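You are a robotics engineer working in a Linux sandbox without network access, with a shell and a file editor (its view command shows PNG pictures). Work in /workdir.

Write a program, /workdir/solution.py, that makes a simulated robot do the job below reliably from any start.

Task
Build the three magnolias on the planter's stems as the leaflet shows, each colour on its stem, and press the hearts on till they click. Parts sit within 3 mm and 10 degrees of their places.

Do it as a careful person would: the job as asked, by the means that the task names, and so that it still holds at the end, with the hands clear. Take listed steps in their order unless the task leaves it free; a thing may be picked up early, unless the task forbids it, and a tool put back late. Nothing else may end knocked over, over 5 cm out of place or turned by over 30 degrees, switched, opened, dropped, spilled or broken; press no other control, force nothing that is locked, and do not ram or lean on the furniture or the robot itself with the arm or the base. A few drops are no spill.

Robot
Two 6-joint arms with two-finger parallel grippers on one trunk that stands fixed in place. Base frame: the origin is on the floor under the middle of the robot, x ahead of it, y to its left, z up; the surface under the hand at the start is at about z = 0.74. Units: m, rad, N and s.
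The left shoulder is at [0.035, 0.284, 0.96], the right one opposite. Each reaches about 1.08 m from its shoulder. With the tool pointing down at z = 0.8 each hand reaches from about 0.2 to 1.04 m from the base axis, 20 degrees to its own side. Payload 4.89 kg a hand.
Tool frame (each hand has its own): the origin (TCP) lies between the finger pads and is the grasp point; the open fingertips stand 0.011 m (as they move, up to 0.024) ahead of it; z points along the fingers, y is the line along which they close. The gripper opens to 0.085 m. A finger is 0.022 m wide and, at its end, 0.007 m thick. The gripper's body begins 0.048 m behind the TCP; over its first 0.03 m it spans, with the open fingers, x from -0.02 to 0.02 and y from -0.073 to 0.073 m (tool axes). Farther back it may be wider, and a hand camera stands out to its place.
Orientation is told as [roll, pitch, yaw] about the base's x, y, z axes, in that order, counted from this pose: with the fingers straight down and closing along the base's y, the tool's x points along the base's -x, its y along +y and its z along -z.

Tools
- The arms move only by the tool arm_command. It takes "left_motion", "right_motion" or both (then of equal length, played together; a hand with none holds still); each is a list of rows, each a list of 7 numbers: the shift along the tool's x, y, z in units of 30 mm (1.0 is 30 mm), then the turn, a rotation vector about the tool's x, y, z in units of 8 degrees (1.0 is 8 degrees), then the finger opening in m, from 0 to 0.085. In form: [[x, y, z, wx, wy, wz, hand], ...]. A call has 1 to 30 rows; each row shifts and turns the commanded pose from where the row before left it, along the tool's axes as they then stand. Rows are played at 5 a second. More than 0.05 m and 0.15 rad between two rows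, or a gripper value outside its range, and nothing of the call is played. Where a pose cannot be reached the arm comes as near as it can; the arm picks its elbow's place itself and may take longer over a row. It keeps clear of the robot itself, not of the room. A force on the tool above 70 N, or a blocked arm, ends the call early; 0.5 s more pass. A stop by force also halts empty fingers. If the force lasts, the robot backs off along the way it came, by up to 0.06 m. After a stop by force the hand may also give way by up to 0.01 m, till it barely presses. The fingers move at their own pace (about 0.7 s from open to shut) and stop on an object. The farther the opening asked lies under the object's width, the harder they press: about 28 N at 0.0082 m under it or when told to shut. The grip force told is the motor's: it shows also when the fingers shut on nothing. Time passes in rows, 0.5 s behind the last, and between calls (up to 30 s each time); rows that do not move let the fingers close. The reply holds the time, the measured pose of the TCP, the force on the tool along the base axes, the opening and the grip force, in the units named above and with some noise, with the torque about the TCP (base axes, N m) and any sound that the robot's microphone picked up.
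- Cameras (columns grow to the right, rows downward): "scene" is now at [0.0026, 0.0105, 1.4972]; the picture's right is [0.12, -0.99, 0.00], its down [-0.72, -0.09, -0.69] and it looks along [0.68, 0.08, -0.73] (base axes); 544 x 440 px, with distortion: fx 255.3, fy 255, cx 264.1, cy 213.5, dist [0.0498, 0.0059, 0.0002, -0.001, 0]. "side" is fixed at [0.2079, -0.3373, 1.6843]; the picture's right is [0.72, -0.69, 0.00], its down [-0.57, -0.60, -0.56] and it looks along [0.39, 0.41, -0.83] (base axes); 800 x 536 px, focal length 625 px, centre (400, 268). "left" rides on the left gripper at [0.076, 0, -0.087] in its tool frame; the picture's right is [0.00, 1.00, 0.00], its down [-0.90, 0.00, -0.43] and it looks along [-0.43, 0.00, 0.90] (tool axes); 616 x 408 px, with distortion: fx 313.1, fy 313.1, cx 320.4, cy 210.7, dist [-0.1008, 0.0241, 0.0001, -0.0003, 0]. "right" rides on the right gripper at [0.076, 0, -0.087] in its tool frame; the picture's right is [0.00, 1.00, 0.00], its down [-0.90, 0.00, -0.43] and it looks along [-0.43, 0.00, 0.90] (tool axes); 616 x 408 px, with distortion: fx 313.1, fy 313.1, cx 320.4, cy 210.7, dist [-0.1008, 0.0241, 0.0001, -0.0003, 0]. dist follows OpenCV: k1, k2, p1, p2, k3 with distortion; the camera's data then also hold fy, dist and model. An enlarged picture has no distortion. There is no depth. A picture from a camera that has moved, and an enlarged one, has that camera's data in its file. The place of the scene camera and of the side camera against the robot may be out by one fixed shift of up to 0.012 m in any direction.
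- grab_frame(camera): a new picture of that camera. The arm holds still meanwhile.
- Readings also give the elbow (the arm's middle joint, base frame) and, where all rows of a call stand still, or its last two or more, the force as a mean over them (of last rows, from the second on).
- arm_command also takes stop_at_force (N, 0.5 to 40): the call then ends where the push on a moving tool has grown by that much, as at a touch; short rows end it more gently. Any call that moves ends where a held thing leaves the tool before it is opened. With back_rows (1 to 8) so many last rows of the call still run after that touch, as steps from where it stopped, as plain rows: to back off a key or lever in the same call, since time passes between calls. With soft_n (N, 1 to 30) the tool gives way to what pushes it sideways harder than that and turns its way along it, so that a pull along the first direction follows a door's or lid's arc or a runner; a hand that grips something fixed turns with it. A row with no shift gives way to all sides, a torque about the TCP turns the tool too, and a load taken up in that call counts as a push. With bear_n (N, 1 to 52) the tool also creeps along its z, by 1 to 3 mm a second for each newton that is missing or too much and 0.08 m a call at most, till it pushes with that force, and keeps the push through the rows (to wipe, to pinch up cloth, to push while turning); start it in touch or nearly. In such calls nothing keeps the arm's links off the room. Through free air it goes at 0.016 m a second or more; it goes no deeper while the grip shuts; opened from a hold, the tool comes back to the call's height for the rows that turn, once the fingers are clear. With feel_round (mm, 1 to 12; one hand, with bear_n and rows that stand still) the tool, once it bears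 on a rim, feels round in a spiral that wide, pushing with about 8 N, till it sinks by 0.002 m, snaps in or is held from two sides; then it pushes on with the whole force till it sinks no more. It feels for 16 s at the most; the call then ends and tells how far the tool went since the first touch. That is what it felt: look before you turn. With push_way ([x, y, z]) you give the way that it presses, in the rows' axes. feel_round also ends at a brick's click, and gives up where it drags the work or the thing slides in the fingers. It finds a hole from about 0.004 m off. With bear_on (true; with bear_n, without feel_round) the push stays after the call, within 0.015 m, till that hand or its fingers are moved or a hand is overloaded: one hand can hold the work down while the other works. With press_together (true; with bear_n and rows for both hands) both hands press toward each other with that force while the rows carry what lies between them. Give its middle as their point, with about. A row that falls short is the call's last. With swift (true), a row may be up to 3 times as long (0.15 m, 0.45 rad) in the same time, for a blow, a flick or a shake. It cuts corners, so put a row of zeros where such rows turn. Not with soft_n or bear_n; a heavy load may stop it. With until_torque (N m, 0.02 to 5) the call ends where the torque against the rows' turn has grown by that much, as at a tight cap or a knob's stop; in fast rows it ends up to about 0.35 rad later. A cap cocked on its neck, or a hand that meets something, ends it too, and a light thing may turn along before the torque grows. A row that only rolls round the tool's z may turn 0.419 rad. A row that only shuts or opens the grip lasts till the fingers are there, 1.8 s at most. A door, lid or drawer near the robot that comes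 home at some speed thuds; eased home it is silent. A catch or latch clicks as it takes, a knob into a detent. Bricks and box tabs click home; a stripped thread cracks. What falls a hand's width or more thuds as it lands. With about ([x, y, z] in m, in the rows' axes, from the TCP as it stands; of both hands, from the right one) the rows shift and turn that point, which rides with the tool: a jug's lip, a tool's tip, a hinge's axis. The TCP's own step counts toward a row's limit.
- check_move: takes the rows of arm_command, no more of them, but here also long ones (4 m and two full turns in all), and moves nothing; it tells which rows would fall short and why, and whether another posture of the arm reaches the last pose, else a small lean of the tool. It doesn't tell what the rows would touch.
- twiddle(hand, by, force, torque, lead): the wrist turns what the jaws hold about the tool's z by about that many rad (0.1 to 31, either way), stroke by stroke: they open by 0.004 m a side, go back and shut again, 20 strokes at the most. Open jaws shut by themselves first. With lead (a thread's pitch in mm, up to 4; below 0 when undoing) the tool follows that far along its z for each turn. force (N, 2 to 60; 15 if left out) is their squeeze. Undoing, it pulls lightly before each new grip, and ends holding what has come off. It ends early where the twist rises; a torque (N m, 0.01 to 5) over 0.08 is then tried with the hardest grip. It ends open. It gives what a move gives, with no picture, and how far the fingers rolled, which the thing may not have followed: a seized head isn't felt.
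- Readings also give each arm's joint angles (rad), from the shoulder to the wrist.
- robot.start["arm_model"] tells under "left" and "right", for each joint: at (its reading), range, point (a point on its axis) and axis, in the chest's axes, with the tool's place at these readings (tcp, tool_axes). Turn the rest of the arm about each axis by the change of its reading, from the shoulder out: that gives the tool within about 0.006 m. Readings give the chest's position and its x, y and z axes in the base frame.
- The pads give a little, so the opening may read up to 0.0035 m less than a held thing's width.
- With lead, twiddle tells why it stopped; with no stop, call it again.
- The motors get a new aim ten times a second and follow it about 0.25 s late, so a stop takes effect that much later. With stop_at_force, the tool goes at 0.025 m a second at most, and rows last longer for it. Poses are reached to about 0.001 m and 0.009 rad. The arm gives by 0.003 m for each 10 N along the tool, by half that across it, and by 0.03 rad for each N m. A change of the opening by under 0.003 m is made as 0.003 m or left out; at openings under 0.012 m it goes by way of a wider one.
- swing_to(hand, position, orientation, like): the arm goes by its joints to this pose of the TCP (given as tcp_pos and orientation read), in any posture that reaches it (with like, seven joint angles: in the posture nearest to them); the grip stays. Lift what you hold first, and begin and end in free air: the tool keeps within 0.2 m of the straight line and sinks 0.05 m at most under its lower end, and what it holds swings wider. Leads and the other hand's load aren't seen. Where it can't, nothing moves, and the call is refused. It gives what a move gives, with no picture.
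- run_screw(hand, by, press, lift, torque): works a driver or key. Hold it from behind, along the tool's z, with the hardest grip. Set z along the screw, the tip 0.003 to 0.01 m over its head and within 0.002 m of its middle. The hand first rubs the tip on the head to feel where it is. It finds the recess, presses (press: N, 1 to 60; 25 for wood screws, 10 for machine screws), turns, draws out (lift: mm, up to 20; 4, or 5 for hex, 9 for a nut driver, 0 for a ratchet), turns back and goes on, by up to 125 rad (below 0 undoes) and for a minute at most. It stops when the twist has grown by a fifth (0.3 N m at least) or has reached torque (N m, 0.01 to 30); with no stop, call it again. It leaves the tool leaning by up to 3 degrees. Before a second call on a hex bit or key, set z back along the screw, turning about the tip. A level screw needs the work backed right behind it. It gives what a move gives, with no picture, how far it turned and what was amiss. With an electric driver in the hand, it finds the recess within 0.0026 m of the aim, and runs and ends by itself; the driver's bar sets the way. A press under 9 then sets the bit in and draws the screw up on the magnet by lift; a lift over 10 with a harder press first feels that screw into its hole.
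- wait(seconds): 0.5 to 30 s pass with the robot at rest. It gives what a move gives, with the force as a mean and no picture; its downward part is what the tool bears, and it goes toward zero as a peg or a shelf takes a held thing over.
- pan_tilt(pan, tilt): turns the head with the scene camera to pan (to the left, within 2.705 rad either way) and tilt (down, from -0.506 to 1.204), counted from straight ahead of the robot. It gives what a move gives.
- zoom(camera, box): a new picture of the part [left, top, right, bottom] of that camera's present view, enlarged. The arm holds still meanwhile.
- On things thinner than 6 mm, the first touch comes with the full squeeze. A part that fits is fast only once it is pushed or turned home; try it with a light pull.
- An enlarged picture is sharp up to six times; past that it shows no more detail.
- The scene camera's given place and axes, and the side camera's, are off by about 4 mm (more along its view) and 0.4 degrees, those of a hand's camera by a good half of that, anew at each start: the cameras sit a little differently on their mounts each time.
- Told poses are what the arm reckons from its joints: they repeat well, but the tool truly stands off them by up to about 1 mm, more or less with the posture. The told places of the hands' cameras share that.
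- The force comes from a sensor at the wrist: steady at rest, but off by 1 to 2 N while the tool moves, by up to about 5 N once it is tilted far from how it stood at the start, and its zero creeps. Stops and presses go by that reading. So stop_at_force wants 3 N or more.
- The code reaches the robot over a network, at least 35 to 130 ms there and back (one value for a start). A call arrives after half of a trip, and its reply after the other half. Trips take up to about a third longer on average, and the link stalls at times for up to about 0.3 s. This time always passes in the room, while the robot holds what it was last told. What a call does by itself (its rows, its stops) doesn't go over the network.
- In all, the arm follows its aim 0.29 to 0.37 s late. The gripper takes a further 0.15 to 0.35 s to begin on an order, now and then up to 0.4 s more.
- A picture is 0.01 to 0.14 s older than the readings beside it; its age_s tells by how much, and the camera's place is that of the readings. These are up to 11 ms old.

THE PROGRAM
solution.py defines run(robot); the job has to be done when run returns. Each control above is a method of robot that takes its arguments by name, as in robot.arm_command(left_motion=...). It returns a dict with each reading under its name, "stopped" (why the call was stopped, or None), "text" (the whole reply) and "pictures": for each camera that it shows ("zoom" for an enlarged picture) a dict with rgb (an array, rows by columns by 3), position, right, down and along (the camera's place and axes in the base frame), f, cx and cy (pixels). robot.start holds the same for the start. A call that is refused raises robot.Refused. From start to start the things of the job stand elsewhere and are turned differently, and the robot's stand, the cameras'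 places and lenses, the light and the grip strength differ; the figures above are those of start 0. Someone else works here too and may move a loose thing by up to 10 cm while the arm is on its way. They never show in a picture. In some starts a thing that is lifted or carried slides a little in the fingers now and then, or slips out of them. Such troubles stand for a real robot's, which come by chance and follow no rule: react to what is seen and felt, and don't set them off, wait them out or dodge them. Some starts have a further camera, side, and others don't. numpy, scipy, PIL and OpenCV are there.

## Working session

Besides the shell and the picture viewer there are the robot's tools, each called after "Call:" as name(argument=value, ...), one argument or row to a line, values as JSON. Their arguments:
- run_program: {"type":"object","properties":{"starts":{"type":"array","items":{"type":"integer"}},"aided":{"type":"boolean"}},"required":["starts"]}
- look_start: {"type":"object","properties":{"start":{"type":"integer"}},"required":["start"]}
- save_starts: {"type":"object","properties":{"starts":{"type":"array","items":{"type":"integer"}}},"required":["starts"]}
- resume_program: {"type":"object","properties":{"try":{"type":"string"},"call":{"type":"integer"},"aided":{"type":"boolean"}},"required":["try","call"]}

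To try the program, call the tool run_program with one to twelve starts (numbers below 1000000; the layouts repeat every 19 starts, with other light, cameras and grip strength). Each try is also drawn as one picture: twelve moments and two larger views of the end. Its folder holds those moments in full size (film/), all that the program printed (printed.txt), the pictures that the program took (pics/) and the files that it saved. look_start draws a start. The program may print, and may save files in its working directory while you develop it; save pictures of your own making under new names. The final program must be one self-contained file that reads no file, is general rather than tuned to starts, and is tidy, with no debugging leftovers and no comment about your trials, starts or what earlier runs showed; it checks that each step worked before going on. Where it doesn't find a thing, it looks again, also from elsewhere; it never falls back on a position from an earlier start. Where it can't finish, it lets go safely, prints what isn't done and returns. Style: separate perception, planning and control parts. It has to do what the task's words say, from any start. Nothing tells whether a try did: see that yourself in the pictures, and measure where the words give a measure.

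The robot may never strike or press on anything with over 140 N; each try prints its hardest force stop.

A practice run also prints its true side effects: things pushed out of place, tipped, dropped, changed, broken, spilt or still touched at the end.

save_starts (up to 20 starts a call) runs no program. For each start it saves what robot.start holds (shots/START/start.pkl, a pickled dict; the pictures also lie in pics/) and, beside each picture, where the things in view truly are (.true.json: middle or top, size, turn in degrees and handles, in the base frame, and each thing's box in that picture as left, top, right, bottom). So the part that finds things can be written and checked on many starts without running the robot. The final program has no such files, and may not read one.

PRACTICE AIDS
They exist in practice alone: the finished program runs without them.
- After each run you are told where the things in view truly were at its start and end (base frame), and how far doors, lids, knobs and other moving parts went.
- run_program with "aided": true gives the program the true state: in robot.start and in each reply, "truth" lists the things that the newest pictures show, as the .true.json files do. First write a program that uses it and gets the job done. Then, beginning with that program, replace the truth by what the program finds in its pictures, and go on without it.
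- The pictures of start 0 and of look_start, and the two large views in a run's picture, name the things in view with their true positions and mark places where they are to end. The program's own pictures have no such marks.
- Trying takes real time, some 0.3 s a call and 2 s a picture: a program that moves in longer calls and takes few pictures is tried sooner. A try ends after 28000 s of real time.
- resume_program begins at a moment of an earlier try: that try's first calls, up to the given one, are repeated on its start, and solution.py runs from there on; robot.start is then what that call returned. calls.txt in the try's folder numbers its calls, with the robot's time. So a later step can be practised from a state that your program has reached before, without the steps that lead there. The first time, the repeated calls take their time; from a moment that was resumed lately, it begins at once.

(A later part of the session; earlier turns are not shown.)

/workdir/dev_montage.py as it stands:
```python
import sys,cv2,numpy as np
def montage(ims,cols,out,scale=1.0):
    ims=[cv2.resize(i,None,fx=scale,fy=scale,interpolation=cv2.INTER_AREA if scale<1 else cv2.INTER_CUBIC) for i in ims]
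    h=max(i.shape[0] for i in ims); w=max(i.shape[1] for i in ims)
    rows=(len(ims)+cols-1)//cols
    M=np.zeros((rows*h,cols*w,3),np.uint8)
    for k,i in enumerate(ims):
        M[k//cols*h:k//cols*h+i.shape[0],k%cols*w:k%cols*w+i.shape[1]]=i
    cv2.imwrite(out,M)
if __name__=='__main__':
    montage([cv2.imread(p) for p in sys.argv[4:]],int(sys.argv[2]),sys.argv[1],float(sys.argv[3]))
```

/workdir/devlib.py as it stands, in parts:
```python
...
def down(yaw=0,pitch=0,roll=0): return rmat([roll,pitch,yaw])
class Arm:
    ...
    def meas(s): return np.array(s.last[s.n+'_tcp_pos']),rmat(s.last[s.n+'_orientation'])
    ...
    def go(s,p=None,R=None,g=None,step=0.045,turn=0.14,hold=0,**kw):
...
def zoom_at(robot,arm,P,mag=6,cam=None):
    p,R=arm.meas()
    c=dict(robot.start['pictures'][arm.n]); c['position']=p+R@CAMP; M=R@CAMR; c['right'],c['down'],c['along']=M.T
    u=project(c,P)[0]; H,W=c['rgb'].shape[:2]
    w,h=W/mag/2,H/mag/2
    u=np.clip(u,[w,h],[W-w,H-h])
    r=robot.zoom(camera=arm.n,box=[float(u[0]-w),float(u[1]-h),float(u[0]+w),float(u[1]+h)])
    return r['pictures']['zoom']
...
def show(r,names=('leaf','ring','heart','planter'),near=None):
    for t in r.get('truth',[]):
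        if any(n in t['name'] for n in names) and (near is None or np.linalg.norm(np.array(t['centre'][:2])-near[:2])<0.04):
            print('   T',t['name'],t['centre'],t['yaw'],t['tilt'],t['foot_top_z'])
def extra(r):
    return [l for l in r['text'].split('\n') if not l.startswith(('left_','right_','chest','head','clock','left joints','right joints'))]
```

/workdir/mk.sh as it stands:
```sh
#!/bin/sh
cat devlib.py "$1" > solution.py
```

```bash
cd /workdir; cut -c1-170 runs/004_start0/printed.txt | grep -v '^\(leaf\|large\|small\|\[\)' | head -32; P=runs/004_start0/pics; F=$(ls $P/*zoom.png | grep -v 000_); echo $F | tr ' ' '\n' | xargs -n1 basename | tr '\n' ' '; python3 dev_montage.py v/a.png 6 0.52 $F
```

```text
left go [0.62 0.29 1.  ] -> [0.6204 0.2907 0.9995] [-0.2  0.2 -0. ] F [-0.3, -0.9, 0.1] gap 0.0145 0.1  
left go [0.62 0.29 0.78] -> [0.6204 0.2906 0.7796] [-0.1  0.2 -0. ] F [0.7, -0.4, 0.3] gap 0.0145 0.1  
left go [0.62  0.29  0.755] -> [0.6194 0.2902 0.7643] [-0.1  0.1 -0.1] F [-3.6, -0.7, 1.8] gap 0.0145 0.1 stopped in row 6 (left hand): the force on the tool changed by a
left go [0.6194 0.2902 0.7643] -> [0.6194 0.2903 0.7643] [-0.1  0.  -0.1] F [-2.9, -0.3, 1.1] gap 0.0145 0.2  
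left go [0.62 0.29 1.  ] -> [0.6202 0.2894 1.0004] [-0.1  0.   0. ] F [0.2, -0.3, -1.4] gap 0.0145 0.1  
left go [0.7844 0.4019 1.03  ] -> [0.7842 0.4015 1.031 ] [-0.2  0.2 -0.1] F [0.2, -0.7, -0.2] gap 0.0204 0.1  
left go [0.7844 0.4019 0.8   ] -> [0.7843 0.4019 0.8011] [-0.2  0.1  0. ] F [0.3, -0.7, 0.2] gap 0.0204 0.0  
left go [0.7844 0.4019 0.76  ] -> [0.7846 0.4012 0.7665] [-0.1  0.1  0. ] F [0.0, -0.4, 1.6] gap 0.0204 0.1 stopped in row 11 (left hand): the force on the tool changed b
left go [0.7846 0.4012 0.7675] -> [0.7846 0.4011 0.7678] [-0.1  0.1  0. ] F [0.1, -0.1, 0.4] gap 0.0204 0.0  
left go [0.7846 0.4012 0.7675] -> [0.7847 0.4011 0.7678] [-0.1  0.1  0. ] F [0.1, 0.0, 0.2] gap 0.0145 27.8  
left go [0.7844 0.4019 1.02  ] -> [0.7841 0.4011 1.02  ] [-0.2  0.2  0. ] F [0.1, -0.8, -0.9] gap 0.0145 28.0  
left go [0.707 0.149 1.02 ] -> [0.7066 0.1484 1.0188] [-0.1  0.1  0. ] F [0.7, -0.1, -0.5] gap 0.0145 28.2  
left go [0.707  0.149  0.9845] -> [0.7066 0.1481 0.9844] [-0.2  0.1  0. ] F [-0.1, -0.2, 0.2] gap 0.0145 27.8  
left go [0.707  0.149  0.9345] -> [0.7074 0.149  0.9773] [0. 0. 0.] F [0.5, -0.5, -0.1] gap 0.0145 27.5 stopped in row 5 (left hand): the force on the tool changed by as 
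left go [0.7074 0.149  0.9773] -> [0.7065 0.1479 0.9773] [0. 0. 0.] F [0.0, -0.1, 0.1] gap 0.0216 0.0  
left go [0.707 0.149 1.03 ] -> [0.7061 0.1489 1.0303] [0. 0. 0.] F [-0.2, -0.4, 0.0] gap 0.0216 0.0  
   T mirrored planter [0.707, 0.149, 0.847] -76.0 0 [0.74, 0.954]
   T leaf trio [0.719, 0.147, 0.916] -11.0 0 [0.91, 0.922]
left go [0.618 0.39  1.03 ] -> [0.6176 0.3894 1.0307] [-0.1  0.   0. ] F [0.1, -0.5, 0.1] gap 0.0216 0.1  
left go [0.618 0.39  0.8  ] -> [0.6174 0.3895 0.8013] [0. 0. 0.] F [0.1, -0.7, 0.2] gap 0.0216 0.0  
left go [0.618 0.39  0.76 ] -> [0.6178 0.3898 0.7681] [0.  0.1 0. ] F [-0.2, -0.2, 1.1] gap 0.0216 0.0 stopped in row 11 (left hand): the force on the tool changed by as 
left go [0.6178 0.3898 0.7691] -> [0.6177 0.3897 0.7694] [0. 0. 0.] F [0.0, -0.1, 0.3] gap 0.0216 0.0  
left go [0.6178 0.3898 0.7691] -> [0.6177 0.3897 0.7694] [0. 0. 0.] F [-0.1, 0.0, 0.1] gap 0.0145 28.1  
left go [0.618 0.39  1.02 ] -> [0.617  0.3896 1.0196] [0. 0. 0.] F [0.3, 0.3, -0.8] gap 0.0145 28.0  
left go [0.707 0.149 1.02 ] -> [0.7056 0.1475 1.0201] [0. 0. 0.] F [0.0, 0.2, -0.2] gap 0.0145 28.7  
left go [0.707  0.149  0.9861] -> [0.7054 0.1484 0.9863] [0. 0. 0.] F [-0.1, -0.9, 0.2] gap 0.0145 28.6  
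left go [0.707  0.149  0.9481] -> [0.7065 0.1492 0.9794] [ 0.  -0.1  0. ] F [3.0, 0.8, -1.5] gap 0.0145 28.0 stopped in row 5 (left hand): the force on the tool changed b
left go [0.7065 0.1492 0.9794] -> [0.7058 0.148  0.9793] [ 0.  -0.1  0. ] F [0.0, 0.4, 0.2] gap 0.0216 0.1  
left go [0.707 0.149 1.03 ] -> [0.7064 0.1482 1.0303] [ 0.  -0.1  0. ] F [0.3, -0.1, -0.3] gap 0.0216 0.0  
   T mirrored planter [0.707, 0.149, 0.847] -76.0 0 [0.74, 0.954]
   T large petal ring [0.707, 0.149, 0.933] -150.0 0 [0.922, 0.945]
   T leaf trio [0.719, 0.147, 0.916] -11.0 0 [0.91, 0.922]
010_zoom.png 013_zoom.png 016_zoom.png 019_zoom.png 022_zoom.png 024_zoom.png 032_zoom.png 034_zoom.png 038_zoom.png 040_zoom.png 044_zoom.png 046_zoom.png 053_zoom.png 056_zoom.png 059_zoom.png 062_zoom.png 065_zoom.png 067_zoom.png 
```

View /workdir/v/a.png

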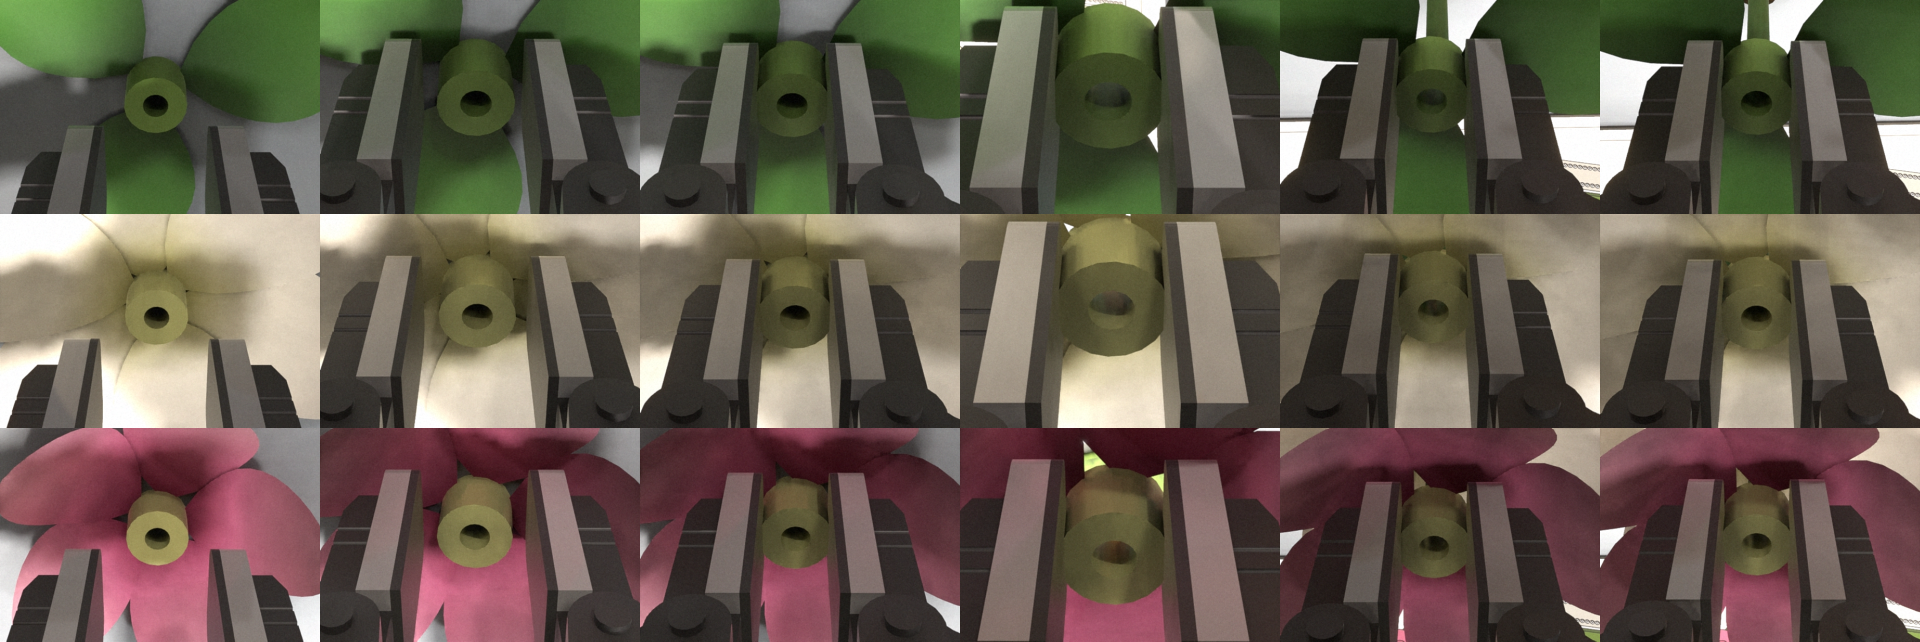

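```bash
cd /workdir; cat >> devlib.py <<'E'
def fine(A,p,R=None,tol=0.00015,n=4,g=None):
    p=np.array(p,float);R=A.R if R is None else R
    A.go(p,R,g)
    for i in range(n):
        pm,Rm=A.meas();e=p-pm
        if np.linalg.norm(e)<tol:break
        rv=Rot.from_matrix(Rm.T@R).as_rotvec()
        A.last=A.r.arm_command(**{A.n+'_motion':[[*map(float,Rm.T@e/0.03),*map(float,rv/np.radians(8)),A.g]]})
        print('    fine',np.round(e*1000,1),'->',np.round((p-A.meas()[0])*1000,1))
E
cat > e4.py <<'E'
def run(robot):
    L=Arm(robot,'left');Rr=Arm(robot,'right')
    T=np.array([0.7072,0.149,0.954])
    for name,c,yaw,off,k,zg in (('leaf',[0.796,0.399],-14,0.012,0,0.769),('large',[0.618,0.39],0,0,1,0.770),('small',[0.54,0.257],19,0.0035,2,0.7715)):
        h=np.array(c)-off*np.array([np.cos(np.radians(yaw)),np.sin(np.radians(yaw))])
        L.go([*h,1.03],g=0.021);L.go([*h,0.80]);fine(L,[*h,zg]);show(robot.grab_frame(camera='left'),near=h)
        L.go(g=0.0,hold=4);show(robot.grab_frame(camera='left'),near=h)
        L.go([*h,1.02]);r=robot.grab_frame(camera='left');show(r,near=h)
        zoom_at(robot,L,L.p+[0,0,0.752-zg],6)
        L.go([*T[:2],1.02]);fine(L,[*T[:2],T[2]+0.003+zg-0.74]);show(robot.grab_frame(camera='left'),near=T)
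        for it in range(3):
            r=L.go([*T[:2],0.910+0.012*k+zg-0.74-0.002],stop_at_force=6,step=0.003)
            show(robot.grab_frame(camera='left'),near=T)
            if L.p[2]<0.911+0.012*k+zg-0.74:break
        zoom_at(robot,L,L.p+[0,0,0.752-zg],4)
        L.go(g=0.021,hold=3);L.go([*T[:2],1.03]);show(robot.grab_frame(camera='left'),near=T)
    # heart
    H=np.array([0.502,0.051,0.748]);hy=np.radians(172)
    L.go([0.5,0.051,1.03],g=0.03)
    R1=down(hy-np.pi,np.radians(-45))
    tip=lambda R:R@np.array([0,0,0.0243-0.0105])
    def tcp(c,R,x,z): return c-R@np.array([x,0,z])
    p=tcp(H,R1,0.006,0.0195)
    L.go(p+[0,0,0.06],R1);zoom_at(robot,L,H,4)
    L.go(p+[0,0,0.01]);L.go(p,stop_at_force=4,step=0.003);zoom_at(robot,L,H,4)
    L.go(g=0,hold=4);zoom_at(robot,L,H,4);show(robot.grab_frame(camera='left'),near=H)
    pm,Rm=L.meas();rel=Rm.T@(H-pm);print('rel',rel)
    L.go(L.p+[0,0,0.08]);show(robot.grab_frame(camera='left'),near=H)
E
./mk.sh e4.py
```

```text
(no output)
```

Call:
run_program(
  starts=[0],
  aided=true,
)

```text
start 0: the program ran to its end; ended at 99 s after 91 calls; force stops 0; side effects: magnolia heart is still touched; picture: runs/005_start0/film.png
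truly, at the start (base frame, m): mirrored planter middle [0.707, 0.149, 0.847], turned -76.0 degrees; leaf trio middle [0.571, 0.527, 0.746], turned -90.0 degrees; large petal ring middle [0.596, -0.305, 0.751], turned 93.0 degrees; small petal ring middle [0.54, 0.257, 0.754], turned 19.0 degrees; leaf trio middle [0.739, -0.131, 0.746], turned -50.0 degrees; large petal ring middle [0.618, 0.39, 0.751], turned -166.0 degrees; small petal ring middle [0.717, -0.291, 0.754], turned 77.0 degrees; leaf trio middle [0.796, 0.399, 0.746], turned -14.0 degrees; large petal ring middle [0.715, 0.569, 0.751], turned -157.0 degrees; small petal ring middle [0.539, -0.158, 0.754], turned -81.0 degrees; flower heart middle [0.494, 0.436, 0.748], turned -94.0 degrees; flower heart middle [0.502, 0.051, 0.748], turned 172.0 degrees; flower heart middle [0.51, 0.012, 0.748], turned -153.0 degrees; rhinestone trim spool middle [1.05, -0.3, 0.768], turned -90.0 degrees
truly, at the end (base frame, m): mirrored planter middle [0.707, 0.149, 0.847], turned -76.0 degrees; leaf trio middle [0.571, 0.527, 0.746], turned -90.0 degrees; large petal ring middle [0.596, -0.305, 0.751], turned 93.0 degrees; small petal ring middle [0.709, 0.15, 0.948], turned 19.0 degrees; leaf trio middle [0.739, -0.131, 0.746], turned -50.0 degrees; large petal ring middle [0.707, 0.149, 0.933], turned -166.0 degrees; small petal ring middle [0.717, -0.291, 0.754], turned 77.0 degrees; leaf trio middle [0.719, 0.146, 0.916], turned -15.0 degrees; small petal ring middle [0.539, -0.158, 0.754], turned -81.0 degrees; flower heart middle [0.494, 0.436, 0.748], turned -94.0 degrees; flower heart middle [0.503, 0.052, 0.827], turned 78.0 degrees; flower heart middle [0.51, 0.012, 0.748], turned -153.0 degrees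; rhinestone trim spool middle [1.05, -0.3, 0.768], turned -90.0 degrees
9  0.9885] -> [0.7055 0.1509 0.9897] [ 0.4 -0.1 -0.1] F [0.2, -0.1, -0.6] gap 0.0139 27.8  
    fine [ 1.7 -1.9 -1.2] -> [-0.5  0.  -0.5]
    fine [-0.5  0.  -0.5] -> [ 0.5  0.  -0.2]
    fine [ 0.5  0.  -0.2] -> [-0.5  1.   0.9]
    fine [-0.5  1.   0.9] -> [-0.3  0.  -0.4]
   T mirrored planter [0.707, 0.149, 0.847] -76.0 0 [0.74, 0.954]
   T small petal ring [0.709, 0.15, 0.971] 19.0 0 [0.957, 0.986]
   T large petal ring [0.707, 0.149, 0.933] -166.0 0 [0.922, 0.944]
   T leaf trio [0.719, 0.146, 0.916] -15.0 0 [0.91, 0.922]
left go [0.7072 0.149  0.9635] -> [0.7067 0.1488 0.966 ] [ 0.3  0.4 -0.1] F [0.4, 0.1, 1.4] gap 0.0139 28.1 stopped in row 9 (left hand): the force on the tool changed by as much as was asked; the commanded pose now lies on the row's line, as far along as the tool got 
   T mirrored planter [0.707, 0.149, 0.847] -76.0 0 [0.74, 0.954]
   T small petal ring [0.709, 0.15, 0.948] 19.0 0 [0.934, 0.963]
   T large petal ring [0.707, 0.149, 0.933] -166.0 0 [0.922, 0.945]
   T leaf trio [0.719, 0.146, 0.916] -15.0 0 [0.91, 0.922]
left go [0.7067 0.1488 0.966 ] -> [0.7067 0.1488 0.966 ] [ 0.3  0.4 -0.1] F [0.3, 0.0, 0.6] gap 0.0213 0.1  
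left go [0.7072 0.149  1.03  ] -> [0.707  0.149  1.0294] [ 0.3  0.3 -0.1] F [0.4, 0.3, -0.4] gap 0.0213 0.0  
   T mirrored planter [0.707, 0.149, 0.847] -76.0 0 [0.74, 0.954]
   T small petal ring [0.709, 0.15, 0.948] 19.0 0 [0.934, 0.963]
   T large petal ring [0.707, 0.149, 0.933] -166.0 0 [0.922, 0.945]
   T leaf trio [0.719, 0.146, 0.916] -15.0 0 [0.91, 0.922]
left go [0.5   0.051 1.03 ] -> [0.5003 0.0514 1.0287] [0.4 0.2 0. ] F [0.6, 0.2, 0.5] gap 0.0299 0.1  
left go [0.4925 0.0523 0.826 ] -> [0.4931 0.0525 0.8251] [  0.1 -45.   -7.9] F [-0.2, -0.1, 2.0] gap 0.0299 0.0  
left go [0.4925 0.0523 0.776 ] -> [0.493  0.0528 0.7752] [  0.2 -45.2  -7.8] F [0.4, 0.7, 1.2] gap 0.0299 0.0  
left go [0.4925 0.0523 0.766 ] -> [0.493  0.053  0.7645] [  0.2 -45.2  -7.8] F [-0.1, 0.2, 1.6] gap 0.0299 0.2  
left go [0.493  0.053  0.7645] -> [0.4929 0.0529 0.7649] [  0.2 -45.2  -7.8] F [-0.1, 0.1, 3.5] gap 0.016 28.2  
   T flower heart [0.502, 0.052, 0.748] 85.0 90 [0.74, 0.756]
   T flower heart [0.51, 0.012, 0.748] -153.0 90 [0.74, 0.756]
rel [ 0.00545932 -0.00070413  0.01848594]
left go [0.493  0.053  0.8445] -> [0.4933 0.0531 0.8443] [  0.2 -45.1  -7.8] F [-0.5, 0.3, 0.9] gap 0.016 27.6  
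   T flower heart [0.503, 0.052, 0.827] 78.0 90 [0.819, 0.835]
   T flower heart [0.51, 0.012, 0.748] -153.0 90 [0.74, 0.756]
```

```bash
cd /workdir; cut -c1-150 runs/005_start0/printed.txt | grep -v planter
```

```text
left go [0.7844 0.4019 1.03  ] -> [0.7845 0.4024 1.0304] [-0.2  0.2 -0.1] F [0.5, -0.7, -0.3] gap 0.0204 0.1  
left go [0.7844 0.4019 0.8   ] -> [0.784  0.4026 0.8004] [-0.1  0.1  0. ] F [-0.1, -0.4, 0.0] gap 0.0204 0.1  
left go [0.7844 0.4019 0.769 ] -> [0.7843 0.4024 0.7694] [-0.1  0.1  0. ] F [0.4, -0.8, 0.7] gap 0.0204 0.1  
    fine [ 0.1 -0.5 -0.4] -> [0.3 0.6 0. ]
    fine [0.3 0.6 0. ] -> [-0.7 -0.8 -0.2]
    fine [-0.7 -0.8 -0.2] -> [ 0.2  0.8 -0.3]
    fine [ 0.2  0.8 -0.3] -> [ 0.4 -0.5  0.8]
   T leaf trio [0.796, 0.399, 0.746] -14.0 0 [0.74, 0.752]
left go [0.7844 0.4019 0.769 ] -> [0.784  0.4024 0.7682] [-0.1  0.1 -0.1] F [0.4, -0.5, 0.1] gap 0.0145 28.2  
   T leaf trio [0.796, 0.399, 0.746] -14.0 0 [0.74, 0.752]
left go [0.7844 0.4019 1.02  ] -> [0.7838 0.4027 1.0191] [-0.1  0.1 -0.1] F [0.1, -0.2, -0.1] gap 0.0145 27.9  
   T leaf trio [0.796, 0.4, 0.997] -14.0 0 [0.991, 1.003]
left go [0.7072 0.149  1.02  ] -> [0.7067 0.1492 1.0198] [-0.1  0.1  0. ] F [0.6, -0.9, -0.3] gap 0.0145 28.0  
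left go [0.7072 0.149  0.986 ] -> [0.7066 0.1492 0.9859] [-0.1  0.1  0. ] F [-0.1, -0.2, 0.0] gap 0.0145 27.9  
    fine [ 0.6 -0.2  0.1] -> [-0.7 -0.6  0.2]
    fine [-0.7 -0.6  0.2] -> [0.2 0.5 0.2]
    fine [0.2 0.5 0.2] -> [ 0.6 -0.4  0.2]
    fine [ 0.6 -0.4  0.2] -> [-0.8  0.5 -1. ]
   T leaf trio [0.72, 0.145, 0.965] -14.0 1 [0.958, 0.971]
left go [0.7072 0.149  0.937 ] -> [0.7077 0.1485 0.9789] [0.4 0.2 0. ] F [0.1, 0.0, -0.1] gap 0.0145 27.8 stopped in row 6 (left hand): the force on t
   T leaf trio [0.72, 0.146, 0.956] -15.0 1 [0.95, 0.963]
left go [0.7072 0.149  0.937 ] -> [0.7071 0.149  0.9381] [ 0.3  0.1 -0. ] F [-0.7, 0.0, 4.0] gap 0.0145 27.7  
   T leaf trio [0.719, 0.146, 0.916] -15.0 1 [0.909, 0.923]
left go [0.7071 0.149  0.9381] -> [0.7076 0.1488 0.9367] [ 0.3  0.1 -0. ] F [0.8, -0.6, 0.9] gap 0.0216 0.0  
left go [0.7072 0.149  1.03  ] -> [0.7075 0.1494 1.0286] [ 0.3  0.1 -0. ] F [-0.2, -0.2, -1.2] gap 0.0216 0.0  
   T leaf trio [0.719, 0.146, 0.916] -15.0 0 [0.91, 0.922]
left go [0.618 0.39  1.03 ] -> [0.6188 0.3895 1.0284] [0.4 0.1 0. ] F [-0.2, -0.8, 0.0] gap 0.0216 0.0  
left go [0.618 0.39  0.8  ] -> [0.618  0.3897 0.7983] [0.3 0.1 0. ] F [0.4, -0.3, 0.5] gap 0.0216 0.1  
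left go [0.618 0.39  0.77 ] -> [0.6187 0.3897 0.7686] [ 0.3  0.2 -0. ] F [0.8, -0.6, 0.8] gap 0.0216 0.0  
    fine [-0.7  0.3  1.4] -> [-0.2 -0.5  0.5]
    fine [-0.2 -0.5  0.5] -> [-0.1  0.1 -0.5]
    fine [-0.1  0.1 -0.5] -> [0.7 0.3 0.8]
    fine [0.7 0.3 0.8] -> [-0.3 -0.7 -0.5]
   T large petal ring [0.618, 0.39, 0.751] -166.0 0 [0.74, 0.763]
left go [0.618 0.39  0.77 ] -> [0.6183 0.3907 0.7705] [0.3 0.1 0.4] F [0.3, -0.1, -0.3] gap 0.0145 28.0  
   T large petal ring [0.618, 0.391, 0.751] -166.0 0 [0.74, 0.763]
left go [0.618 0.39  1.02 ] -> [0.6169 0.39   1.021 ] [0.3 0.1 0.5] F [0.1, 0.0, -1.5] gap 0.0145 28.0  
   T large petal ring [0.616, 0.39, 1.002] -166.0 0 [0.99, 1.013]
left go [0.7072 0.149  1.02  ] -> [0.708  0.1495 1.0199] [0.3 0.1 0.4] F [0.3, -0.3, 0.1] gap 0.0145 27.8  
left go [0.7072 0.149  0.987 ] -> [0.7079 0.1487 0.9875] [0.3 0.1 0.5] F [0.5, -0.3, 0.8] gap 0.0145 27.8  
    fine [-0.7  0.3 -0.5] -> [0.4 0.5 0.7]
    fine [0.4 0.5 0.7] -> [-0.7 -0.8 -0.6]
    fine [-0.7 -0.8 -0.6] -> [ 0.3  0.4 -0.1]
    fine [ 0.3  0.4 -0.1] -> [ 0.4  0.5 -0.1]
   T large petal ring [0.706, 0.149, 0.968] -166.0 0 [0.957, 0.98]
   T leaf trio [0.719, 0.146, 0.916] -15.0 0 [0.91, 0.922]
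left go [0.7072 0.149  0.95  ] -> [0.7078 0.149  0.9525] [ 0.3  0.1 -0.1] F [-0.3, 0.0, 4.0] gap 0.0145 27.6  
   T large petal ring [0.707, 0.149, 0.933] -166.0 0 [0.922, 0.945]
   T leaf trio [0.719, 0.146, 0.916] -15.0 0 [0.91, 0.922]
left go [0.7078 0.149  0.9525] -> [0.7077 0.149  0.9505] [ 0.3  0.1 -0.1] F [0.0, -0.6, 0.7] gap 0.0213 0.1  
left go [0.7072 0.149  1.03  ] -> [0.7063 0.149  1.0278] [ 0.3  0.  -0.1] F [0.1, -0.2, -0.5] gap 0.0216 0.0  
   T large petal ring [0.707, 0.149, 0.933] -166.0 0 [0.922, 0.944]
   T leaf trio [0.719, 0.146, 0.916] -15.0 0 [0.91, 0.922]
left go [0.5367 0.2559 1.03  ] -> [0.5352 0.2559 1.0269] [ 0.2 -0.1  0. ] F [0.4, -0.4, -0.8] gap 0.0213 0.1  
left go [0.5367 0.2559 0.8   ] -> [0.5371 0.2559 0.7972] [ 0.4  0.  -0.1] F [0.0, -0.7, 0.5] gap 0.0213 0.1  
left go [0.5367 0.2559 0.7715] -> [0.5373 0.256  0.7698] [ 0.4 -0.1 -0.1] F [-1.0, -0.3, 2.7] gap 0.0213 0.0  
    fine [-0.6 -0.1  1.7] -> [ 0.6 -0.   0.7]
    fine [ 0.6 -0.   0.7] -> [-0.6 -0.   0.9]
    fine [-0.6 -0.   0.9] -> [ 0.4  0.1 -0.5]
    fine [ 0.4  0.1 -0.5] -> [-0.3 -0.  -0.5]
   T small petal ring [0.54, 0.257, 0.754] 19.0 0 [0.74, 0.769]
left go [0.5367 0.2559 0.7715] -> [0.537  0.2559 0.772 ] [ 0.4 -0.1 -0.1] F [0.6, 0.9, -0.5] gap 0.0139 27.8  
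   T small petal ring [0.54, 0.257, 0.755] 19.0 0 [0.74, 0.769]
left go [0.5367 0.2559 1.02  ] -> [0.5352 0.2564 1.0203] [ 0.4 -0.1 -0.1] F [0.3, 0.0, -0.6] gap 0.0139 27.4  
   T small petal ring [0.538, 0.257, 1.003] 19.0 0 [0.988, 1.017]
left go [0.7072 0.149  1.02  ] -> [0.7056 0.1509 1.0215] [ 0.4 -0.1 -0.1] F [0.3, 0.4, 0.4] gap 0.0139 27.8  
left go [0.7072 0.149  0.9885] -> [0.7055 0.1509 0.9897] [ 0.4 -0.1 -0.1] F [0.2, -0.1, -0.6] gap 0.0139 27.8  
    fine [ 1.7 -1.9 -1.2] -> [-0.5  0.  -0.5]
    fine [-0.5  0.  -0.5] -> [ 0.5  0.  -0.2]
    fine [ 0.5  0.  -0.2] -> [-0.5  1.   0.9]
    fine [-0.5  1.   0.9] -> [-0.3  0.  -0.4]
   T small petal ring [0.709, 0.15, 0.971] 19.0 0 [0.957, 0.986]
   T large petal ring [0.707, 0.149, 0.933] -166.0 0 [0.922, 0.944]
   T leaf trio [0.719, 0.146, 0.916] -15.0 0 [0.91, 0.922]
left go [0.7072 0.149  0.9635] -> [0.7067 0.1488 0.966 ] [ 0.3  0.4 -0.1] F [0.4, 0.1, 1.4] gap 0.0139 28.1 stopped in row 9 (left hand): the force on
   T small petal ring [0.709, 0.15, 0.948] 19.0 0 [0.934, 0.963]
   T large petal ring [0.707, 0.149, 0.933] -166.0 0 [0.922, 0.945]
   T leaf trio [0.719, 0.146, 0.916] -15.0 0 [0.91, 0.922]
left go [0.7067 0.1488 0.966 ] -> [0.7067 0.1488 0.966 ] [ 0.3  0.4 -0.1] F [0.3, 0.0, 0.6] gap 0.0213 0.1  
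left go [0.7072 0.149  1.03  ] -> [0.707  0.149  1.0294] [ 0.3  0.3 -0.1] F [0.4, 0.3, -0.4] gap 0.0213 0.0  
   T small petal ring [0.709, 0.15, 0.948] 19.0 0 [0.934, 0.963]
   T large petal ring [0.707, 0.149, 0.933] -166.0 0 [0.922, 0.945]
   T leaf trio [0.719, 0.146, 0.916] -15.0 0 [0.91, 0.922]
left go [0.5   0.051 1.03 ] -> [0.5003 0.0514 1.0287] [0.4 0.2 0. ] F [0.6, 0.2, 0.5] gap 0.0299 0.1  
left go [0.4925 0.0523 0.826 ] -> [0.4931 0.0525 0.8251] [  0.1 -45.   -7.9] F [-0.2, -0.1, 2.0] gap 0.0299 0.0  
left go [0.4925 0.0523 0.776 ] -> [0.493  0.0528 0.7752] [  0.2 -45.2  -7.8] F [0.4, 0.7, 1.2] gap 0.0299 0.0  
left go [0.4925 0.0523 0.766 ] -> [0.493  0.053  0.7645] [  0.2 -45.2  -7.8] F [-0.1, 0.2, 1.6] gap 0.0299 0.2  
left go [0.493  0.053  0.7645] -> [0.4929 0.0529 0.7649] [  0.2 -45.2  -7.8] F [-0.1, 0.1, 3.5] gap 0.016 28.2  
   T flower heart [0.502, 0.052, 0.748] 85.0 90 [0.74, 0.756]
   T flower heart [0.51, 0.012, 0.748] -153.0 90 [0.74, 0.756]
rel [ 0.00545932 -0.00070413  0.01848594]
left go [0.493  0.053  0.8445] -> [0.4933 0.0531 0.8443] [  0.2 -45.1  -7.8] F [-0.5, 0.3, 0.9] gap 0.016 27.6  
   T flower heart [0.503, 0.052, 0.827] 78.0 90 [0.819, 0.835]
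   T flower heart [0.51, 0.012, 0.748] -153.0 90 [0.74, 0.756]
```

```bash
cd /workdir; tail -8 runs/005_start0/calls.txt; cat > e5.py <<'E'
def run(robot):
    L=Arm(robot,'left');Rr=Arm(robot,'right')
    L.g=0.0
    T=np.array([0.7072,0.149,0.954])
    p0=Rr.meas()[0]
    for ax in (1,0):
        out=[]
        for d in [0.2]*5+[-0.2]*6+[0.5,0.5,-0.5,-0.5,0.05,-0.05,0,0,2,-2]:
            row=[0,0,0,0,0,0,0.085];row[ax]=d/30*(1 if ax else -1)
            r=robot.arm_command(right_motion=[row]);out.append((d,tuple(np.round((np.array(r['right_tcp_pos'])-p0)*1000,1).tolist())))
        print(out)
    # lay the heart down again, then take it nearer its dome
    L.go(L.p-[0,0,0.07]);L.go(L.p-[0,0,0.012],stop_at_force=3,step=0.001);L.go(g=0.03,hold=3);L.go(L.p+[0,0,0.04])
    r=robot.grab_frame(camera='left');H=np.array([0.502,0.051,0.748]);show(r,near=H)
    H=np.array([t['centre'] for t in r['truth'] if np.linalg.norm(np.array(t['centre'])-H)<0.02][0])
    def tcp(c,R,x,z): return c-R@np.array([x,0,z])
    R1=L.R;p=tcp(H,R1,0.002,0.0233)
    L.go(p+[0,0,0.02]);L.go(p,step=0.004,g=0.024);zoom_at(robot,L,H,5);L.go(g=0,hold=4);zoom_at(robot,L,H,5)
    L.go(L.p+[0,0,0.05])
    R2=down(np.radians(-8),np.radians(45))
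    S=np.array([0.55,0.12,0.751]);p=tcp(S,R2,0.002,0.0233)
    L.go(p+[0,0,0.05],R2);show(robot.grab_frame(camera='left'),near=S);zoom_at(robot,L,S+[0,0,0.05],5)
    L.go(p+[0,0,0.005]);L.go(p-[0,0,0.003],stop_at_force=3,step=0.001);show(robot.grab_frame(camera='left'),near=S)
    L.go(g=0.03,hold=3);L.go(L.p+[0,0,0.05]);r=robot.grab_frame(camera='left');show(r,near=S)
    S=np.array([t['centre'] for t in r['truth'] if np.linalg.norm(np.array(t['centre'])-S)<0.02][0])
    L.go([*S[:2],0.82],down(),g=0.024);zoom_at(robot,L,S,6)
    zg=0.74+0.0243+0.005
    L.go([*S[:2],zg]);zoom_at(robot,L,S,6);L.go(g=0,hold=4);zoom_at(robot,L,S,6)
    pm=L.meas()[0];off=S-pm;off[1]=0;off[2]=0.74-pm[2]
    L.go([*S[:2],1.02]);L.go([*T[:2],1.02]);zoom_at(robot,L,L.p+off+[0,0,0.011],6)
    L.go(T-off+[0,0,0.004]);show(robot.grab_frame(camera='left'),near=T)
    for i in range(14):
        r=L.go(L.p-[0,0,0.0015],hold=2);print(extra(r))
        if r['left_ft_force'][2]>30:break
    show(robot.grab_frame(camera='left'),near=T);zoom_at(robot,L,T,5)
    L.go(g=0.024,hold=3);L.go(L.p+[0,0,0.05]);show(robot.grab_frame(camera='left'),near=T);zoom_at(robot,L,T,5)
E
./mk.sh e5.py
```

```text
84 93.0 s arm_command
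85 94.5 s arm_command
86 94.6 s zoom
87 97.0 s arm_command
88 97.1 s zoom
89 97.2 s grab_frame
90 98.4 s arm_command
91 98.5 s grab_frame
```

Call:
resume_program(
  try="runs/005_start0",
  call=91,
  aided=true,
)

```text
start 0: the program crashed; ended at 162 s after 62 calls; force stops 0; side effects: none; picture: runs/006_start0/film.png
truly, at the start (base frame, m): mirrored planter middle [0.707, 0.149, 0.847], turned -76.0 degrees; leaf trio middle [0.571, 0.527, 0.746], turned -90.0 degrees; large petal ring middle [0.596, -0.305, 0.751], turned 93.0 degrees; small petal ring middle [0.54, 0.257, 0.754], turned 19.0 degrees; leaf trio middle [0.739, -0.131, 0.746], turned -50.0 degrees; large petal ring middle [0.618, 0.39, 0.751], turned -166.0 degrees; small petal ring middle [0.717, -0.291, 0.754], turned 77.0 degrees; leaf trio middle [0.796, 0.399, 0.746], turned -14.0 degrees; large petal ring middle [0.715, 0.569, 0.751], turned -157.0 degrees; small petal ring middle [0.539, -0.158, 0.754], turned -81.0 degrees; flower heart middle [0.494, 0.436, 0.748], turned -94.0 degrees; flower heart middle [0.502, 0.051, 0.748], turned 172.0 degrees; flower heart middle [0.51, 0.012, 0.748], turned -153.0 degrees; rhinestone trim spool middle [1.05, -0.3, 0.768], turned -90.0 degrees
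truly, at the end (base frame, m): mirrored planter middle [0.707, 0.149, 0.847], turned -76.0 degrees; leaf trio middle [0.571, 0.527, 0.746], turned -90.0 degrees; large petal ring middle [0.596, -0.305, 0.751], turned 93.0 degrees; small petal ring middle [0.709, 0.151, 0.948], turned 40.0 degrees; leaf trio middle [0.739, -0.131, 0.746], turned -50.0 degrees; large petal ring middle [0.707, 0.149, 0.933], turned -151.0 degrees; small petal ring middle [0.717, -0.291, 0.754], turned 77.0 degrees; leaf trio middle [0.719, 0.152, 0.916], turned 15.0 degrees; small petal ring middle [0.539, -0.158, 0.754], turned -81.0 degrees; flower heart middle [0.494, 0.436, 0.748], turned -94.0 degrees; flower heart middle [0.571, 0.09, 0.748], turned 135.0 degrees; flower heart middle [0.51, 0.012, 0.748], turned -153.0 degrees; magnolia leaflet middle [0.98, 0.214, 0.873], turned -89.0 degrees; rhinestone trim spool middle [1.05, -0.3, 0.768], turned -90.0 degrees
4 0.0534 0.7625] -> [0.4934 0.0533 0.7651] [  0.2 -45.2  -7.8] F [-0.3, -0.1, 2.4] gap 0.016 27.5 stopped in row 12 (left hand): the force on the tool changed by as much as was asked; the commanded pose now lies on the row's line, as far along as the tool got 
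left go [0.4934 0.0533 0.7651] -> [0.4934 0.0533 0.7651] [  0.2 -45.2  -7.8] F [-0.4, 0.3, 1.8] gap 0.0299 0.0  
left go [0.4934 0.0533 0.8051] -> [0.4931 0.0532 0.8048] [  0.2 -45.2  -7.9] F [-0.3, 0.7, 1.0] gap 0.0299 0.0  
   T flower heart [0.503, 0.054, 0.748] 82.0 90 [0.738, 0.758]
   T flower heart [0.51, 0.012, 0.748] -153.0 90 [0.74, 0.756]
left go [0.488  0.056  0.7858] -> [0.4878 0.0559 0.7863] [  0.2 -45.2  -7.8] F [-0.1, 0.4, 2.4] gap 0.0299 0.0  
left go [0.488  0.056  0.7658] -> [0.4882 0.0559 0.7659] [  0.2 -45.2  -7.8] F [0.3, 0.2, 2.1] gap 0.024 0.0  
left go [0.488  0.056  0.7658] -> [0.4882 0.0559 0.7659] [  0.2 -45.2  -7.9] F [0.2, 0.4, 2.0] gap 0.0156 27.6  
left go [0.488  0.056  0.8158] -> [0.488  0.0557 0.8159] [  0.2 -45.1  -7.9] F [-0.3, 1.1, 1.0] gap 0.0156 28.0  
left go [0.5677 0.1175 0.8161] -> [0.5685 0.1143 0.8235] [ 2.2 40.2 -7.8] F [-5.5, -6.8, 14.8] gap 0.0156 28.0  
   T flower heart [0.552, 0.117, 0.806] 7.0 5 [0.795, 0.818]
left go [0.5677 0.1175 0.7711] -> [0.5643 0.1122 0.7902] [ 4.9 36.4 -7.9] F [-12.9, -14.4, 33.7] gap 0.0156 27.3  
left go [0.5677 0.1175 0.7631] -> [0.5653 0.1113 0.7872] [ 6.8 35.7 -7.6] F [-2.2, -2.5, -0.6] gap 0.0156 27.9 stopped in row 3 (left hand): the force on the tool changed by as much as was asked; the commanded pose now lies on the row's line, as far along as the tool got 
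   T flower heart [0.55, 0.115, 0.769] 4.0 10 [0.757, 0.782]
left go [0.5653 0.1113 0.7872] -> [0.5649 0.1108 0.7874] [ 6.9 35.7 -7.7] F [0.5, -0.2, -0.5] gap 0.0304 0.0  
left go [0.5653 0.1113 0.8372] -> [0.5658 0.1127 0.8367] [ 5.6 36.3 -7.9] F [0.9, -0.5, -1.5] gap 0.0304 0.0  
   T flower heart [0.571, 0.09, 0.748] 135.0 90 [0.737, 0.759]
Traceback (most recent call last):
  File "solution.py", line 110, in run
    S=np.array([t['centre'] for t in r['truth'] if np.linalg.norm(np.array(t['centre'])-S)<0.02][0])
               ~~~~~~~~~~~~~~~~~~~~~~~~~~~~~~~~~~~~~~~~~~~~~~~~~~~~~~~~~~~~~~~~~~~~~~~~~~~~~~~~~^^^
IndexError: list index out of range
```

```bash
cd /workdir; ls runs; cut -c1-900 runs/006*/printed.txt | grep -v 'planter\|petal\|leaf\|^\[\]'
```

```text
002_start0
003_start0
004_start0
005_start0
006_start0
[(0.2, (0.1, -0.2, -0.1)), (0.2, (0.1, -0.2, -0.1)), (0.2, (0.0, 0.9, 0.1)), (0.2, (0.0, 0.9, 0.1)), (0.2, (0.0, 0.9, 0.1)), (-0.2, (0.0, 0.9, 0.1)), (-0.2, (0.0, 0.9, 0.1)), (-0.2, (0.0, 0.9, 0.1)), (-0.2, (0.5, -0.3, 0.2)), (-0.2, (0.5, -0.3, 0.2)), (-0.2, (0.5, -0.3, 0.2)), (0.5, (0.5, -0.3, 0.2)), (0.5, (0.1, 0.8, 0.2)), (-0.5, (0.2, -0.3, 0.0)), (-0.5, (0.2, -0.3, 0.0)), (0.05, (0.2, -0.3, 0.0)), (-0.05, (0.2, -0.3, 0.0)), (0, (0.2, -0.3, 0.0)), (0, (0.2, -0.3, 0.0)), (2, (0.0, 1.8, 0.4)), (-2, (0.2, -0.3, 0.0))]
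[(0.2, (0.1, -0.3, 0.1)), (0.2, (0.1, -0.3, 0.1)), (0.2, (0.1, -0.3, 0.1)), (0.2, (1.3, 0.1, 0.2)), (0.2, (1.4, 0.1, 0.2)), (-0.2, (1.3, 0.1, 0.2)), (-0.2, (1.3, 0.1, 0.2)), (-0.2, (0.2, -0.2, 0.1)), (-0.2, (0.2, -0.1, 0.1)), (-0.2, (0.2, -0.1, 0.1)), (-0.2, (0.2, -0.2, 0.1)), (0.5, (0.2, -0.1, 0.1)), (0.5, (1.4, -0.6, 0.3)), (-0.5, (1.1, -0.4, 0.4)), (-0.5, (0.3, -0.7, 0.4)), (0.05, (0.3, -0.7, 0.4)), (-0.05, (0.3, -0.6, 0.4)), (0, (0.3, -0.7, 0.4)), (0, (0.3, -0.6, 0.4)), (2, (2.0, -0.4, 0.4)), (-2, (0.3, -0.7, 0.2))]
left go [0.4934 0.0534 0.7745] -> [0.4935 0.0532 0.7747] [  0.2 -45.3  -7.8] F [-0.5, 0.5, 1.2] gap 0.016 27.7  
left go [0.4934 0.0534 0.7625] -> [0.4934 0.0533 0.7651] [  0.2 -45.2  -7.8] F [-0.3, -0.1, 2.4] gap 0.016 27.5 stopped in row 12 (left hand): the force on the tool changed by as much as was asked; the commanded pose now lies on the row's line, as far along as the tool got 
left go [0.4934 0.0533 0.7651] -> [0.4934 0.0533 0.7651] [  0.2 -45.2  -7.8] F [-0.4, 0.3, 1.8] gap 0.0299 0.0  
left go [0.4934 0.0533 0.8051] -> [0.4931 0.0532 0.8048] [  0.2 -45.2  -7.9] F [-0.3, 0.7, 1.0] gap 0.0299 0.0  
   T flower heart [0.503, 0.054, 0.748] 82.0 90 [0.738, 0.758]
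   T flower heart [0.51, 0.012, 0.748] -153.0 90 [0.74, 0.756]
left go [0.488  0.056  0.7858] -> [0.4878 0.0559 0.7863] [  0.2 -45.2  -7.8] F [-0.1, 0.4, 2.4] gap 0.0299 0.0  
left go [0.488  0.056  0.7658] -> [0.4882 0.0559 0.7659] [  0.2 -45.2  -7.8] F [0.3, 0.2, 2.1] gap 0.024 0.0  
left go [0.488  0.056  0.7658] -> [0.4882 0.0559 0.7659] [  0.2 -45.2  -7.9] F [0.2, 0.4, 2.0] gap 0.0156 27.6  
left go [0.488  0.056  0.8158] -> [0.488  0.0557 0.8159] [  0.2 -45.1  -7.9] F [-0.3, 1.1, 1.0] gap 0.0156 28.0  
left go [0.5677 0.1175 0.8161] -> [0.5685 0.1143 0.8235] [ 2.2 40.2 -7.8] F [-5.5, -6.8, 14.8] gap 0.0156 28.0  
   T flower heart [0.552, 0.117, 0.806] 7.0 5 [0.795, 0.818]
left go [0.5677 0.1175 0.7711] -> [0.5643 0.1122 0.7902] [ 4.9 36.4 -7.9] F [-12.9, -14.4, 33.7] gap 0.0156 27.3  
left go [0.5677 0.1175 0.7631] -> [0.5653 0.1113 0.7872] [ 6.8 35.7 -7.6] F [-2.2, -2.5, -0.6] gap 0.0156 27.9 stopped in row 3 (left hand): the force on the tool changed by as much as was asked; the commanded pose now lies on the row's line, as far along as the tool got 
   T flower heart [0.55, 0.115, 0.769] 4.0 10 [0.757, 0.782]
left go [0.5653 0.1113 0.7872] -> [0.5649 0.1108 0.7874] [ 6.9 35.7 -7.7] F [0.5, -0.2, -0.5] gap 0.0304 0.0  
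left go [0.5653 0.1113 0.8372] -> [0.5658 0.1127 0.8367] [ 5.6 36.3 -7.9] F [0.9, -0.5, -1.5] gap 0.0304 0.0  
   T flower heart [0.571, 0.09, 0.748] 135.0 90 [0.737, 0.759]
Traceback (most recent call last):
  File "solution.py", line 110, in run
    S=np.array([t['centre'] for t in r['truth'] if np.linalg.norm(np.array(t['centre'])-S)<0.02][0])
               ~~~~~~~~~~~~~~~~~~~~~~~~~~~~~~~~~~~~~~~~~~~~~~~~~~~~~~~~~~~~~~~~~~~~~~~~~~~~~~~~~^^^
IndexError: list index out of range
```

```bash
cd /workdir; cat > e5.py <<'E'
def run(robot):
    L=Arm(robot,'left');Rr=Arm(robot,'right')
    L.g=0.0
    T=np.array([0.7072,0.149,0.954])
    L.go(L.p-[0,0,0.07]);L.go(L.p-[0,0,0.012],stop_at_force=3,step=0.001);L.go(g=0.03,hold=3);L.go(L.p+[0,0,0.04])
    r=robot.grab_frame(camera='left');H=np.array([0.502,0.051,0.748]);show(r,near=H)
    H=np.array([t['centre'] for t in r['truth'] if np.linalg.norm(np.array(t['centre'])-H)<0.02][0])
    def tcp(c,R,x,z): return c-R@np.array([x,0,z])
    R1=L.R;p=tcp(H,R1,0.002,0.0233)
    L.go(p+[0,0,0.02]);L.go(p,step=0.004,g=0.024);L.go(g=0,hold=4);zoom_at(robot,L,H,5)
    L.go(L.p+[0,0,0.08]);L.go([0.52,0.13,0.86],down(np.radians(90)))
    R2=down(np.radians(100),np.radians(45))
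    S=np.array([0.52,0.13,0.751]);p=tcp(S,R2,0.002,0.0233)
    L.go(p+[0,0,0.05],R2);show(robot.grab_frame(camera='left'),near=S)
    L.go(p+[0,0,0.005]);L.go(p-[0,0,0.003],stop_at_force=3,step=0.001);show(robot.grab_frame(camera='left'),near=S)
    L.go(g=0.03,hold=3);L.go(L.p+[0,0,0.05]);r=robot.grab_frame(camera='left');show(r,near=S)
    S=np.array([t['centre'] for t in r['truth'] if np.linalg.norm(np.array(t['centre'])-S)<0.02][0])
    L.go([*S[:2],0.82],down(),g=0.024);zoom_at(robot,L,S,6)
    zg=0.74+0.0243+0.005
    L.go([*S[:2],zg]);zoom_at(robot,L,S,6);L.go(g=0,hold=4);zoom_at(robot,L,S,6)
    pm=L.meas()[0];off=S-pm;off[1]=0;off[2]=0.74-pm[2]
    L.go([*S[:2],1.02]);L.go([*T[:2],1.02]);zoom_at(robot,L,L.p+off+[0,0,0.011],6)
    L.go(T-off+[0,0,0.003]);show(robot.grab_frame(camera='left'),near=T)
    for i in range(16):
        r=L.go(L.p-[0,0,0.0012],hold=2);print(extra(r))
        if r['left_ft_force'][2]>30:break
    show(robot.grab_frame(camera='left'),near=T);zoom_at(robot,L,T,5)
    L.go(g=0.024,hold=3);L.go(L.p+[0,0,0.05]);show(robot.grab_frame(camera='left'),near=T);zoom_at(robot,L,T,5)
E
./mk.sh e5.py
```

```text
(no output)
```

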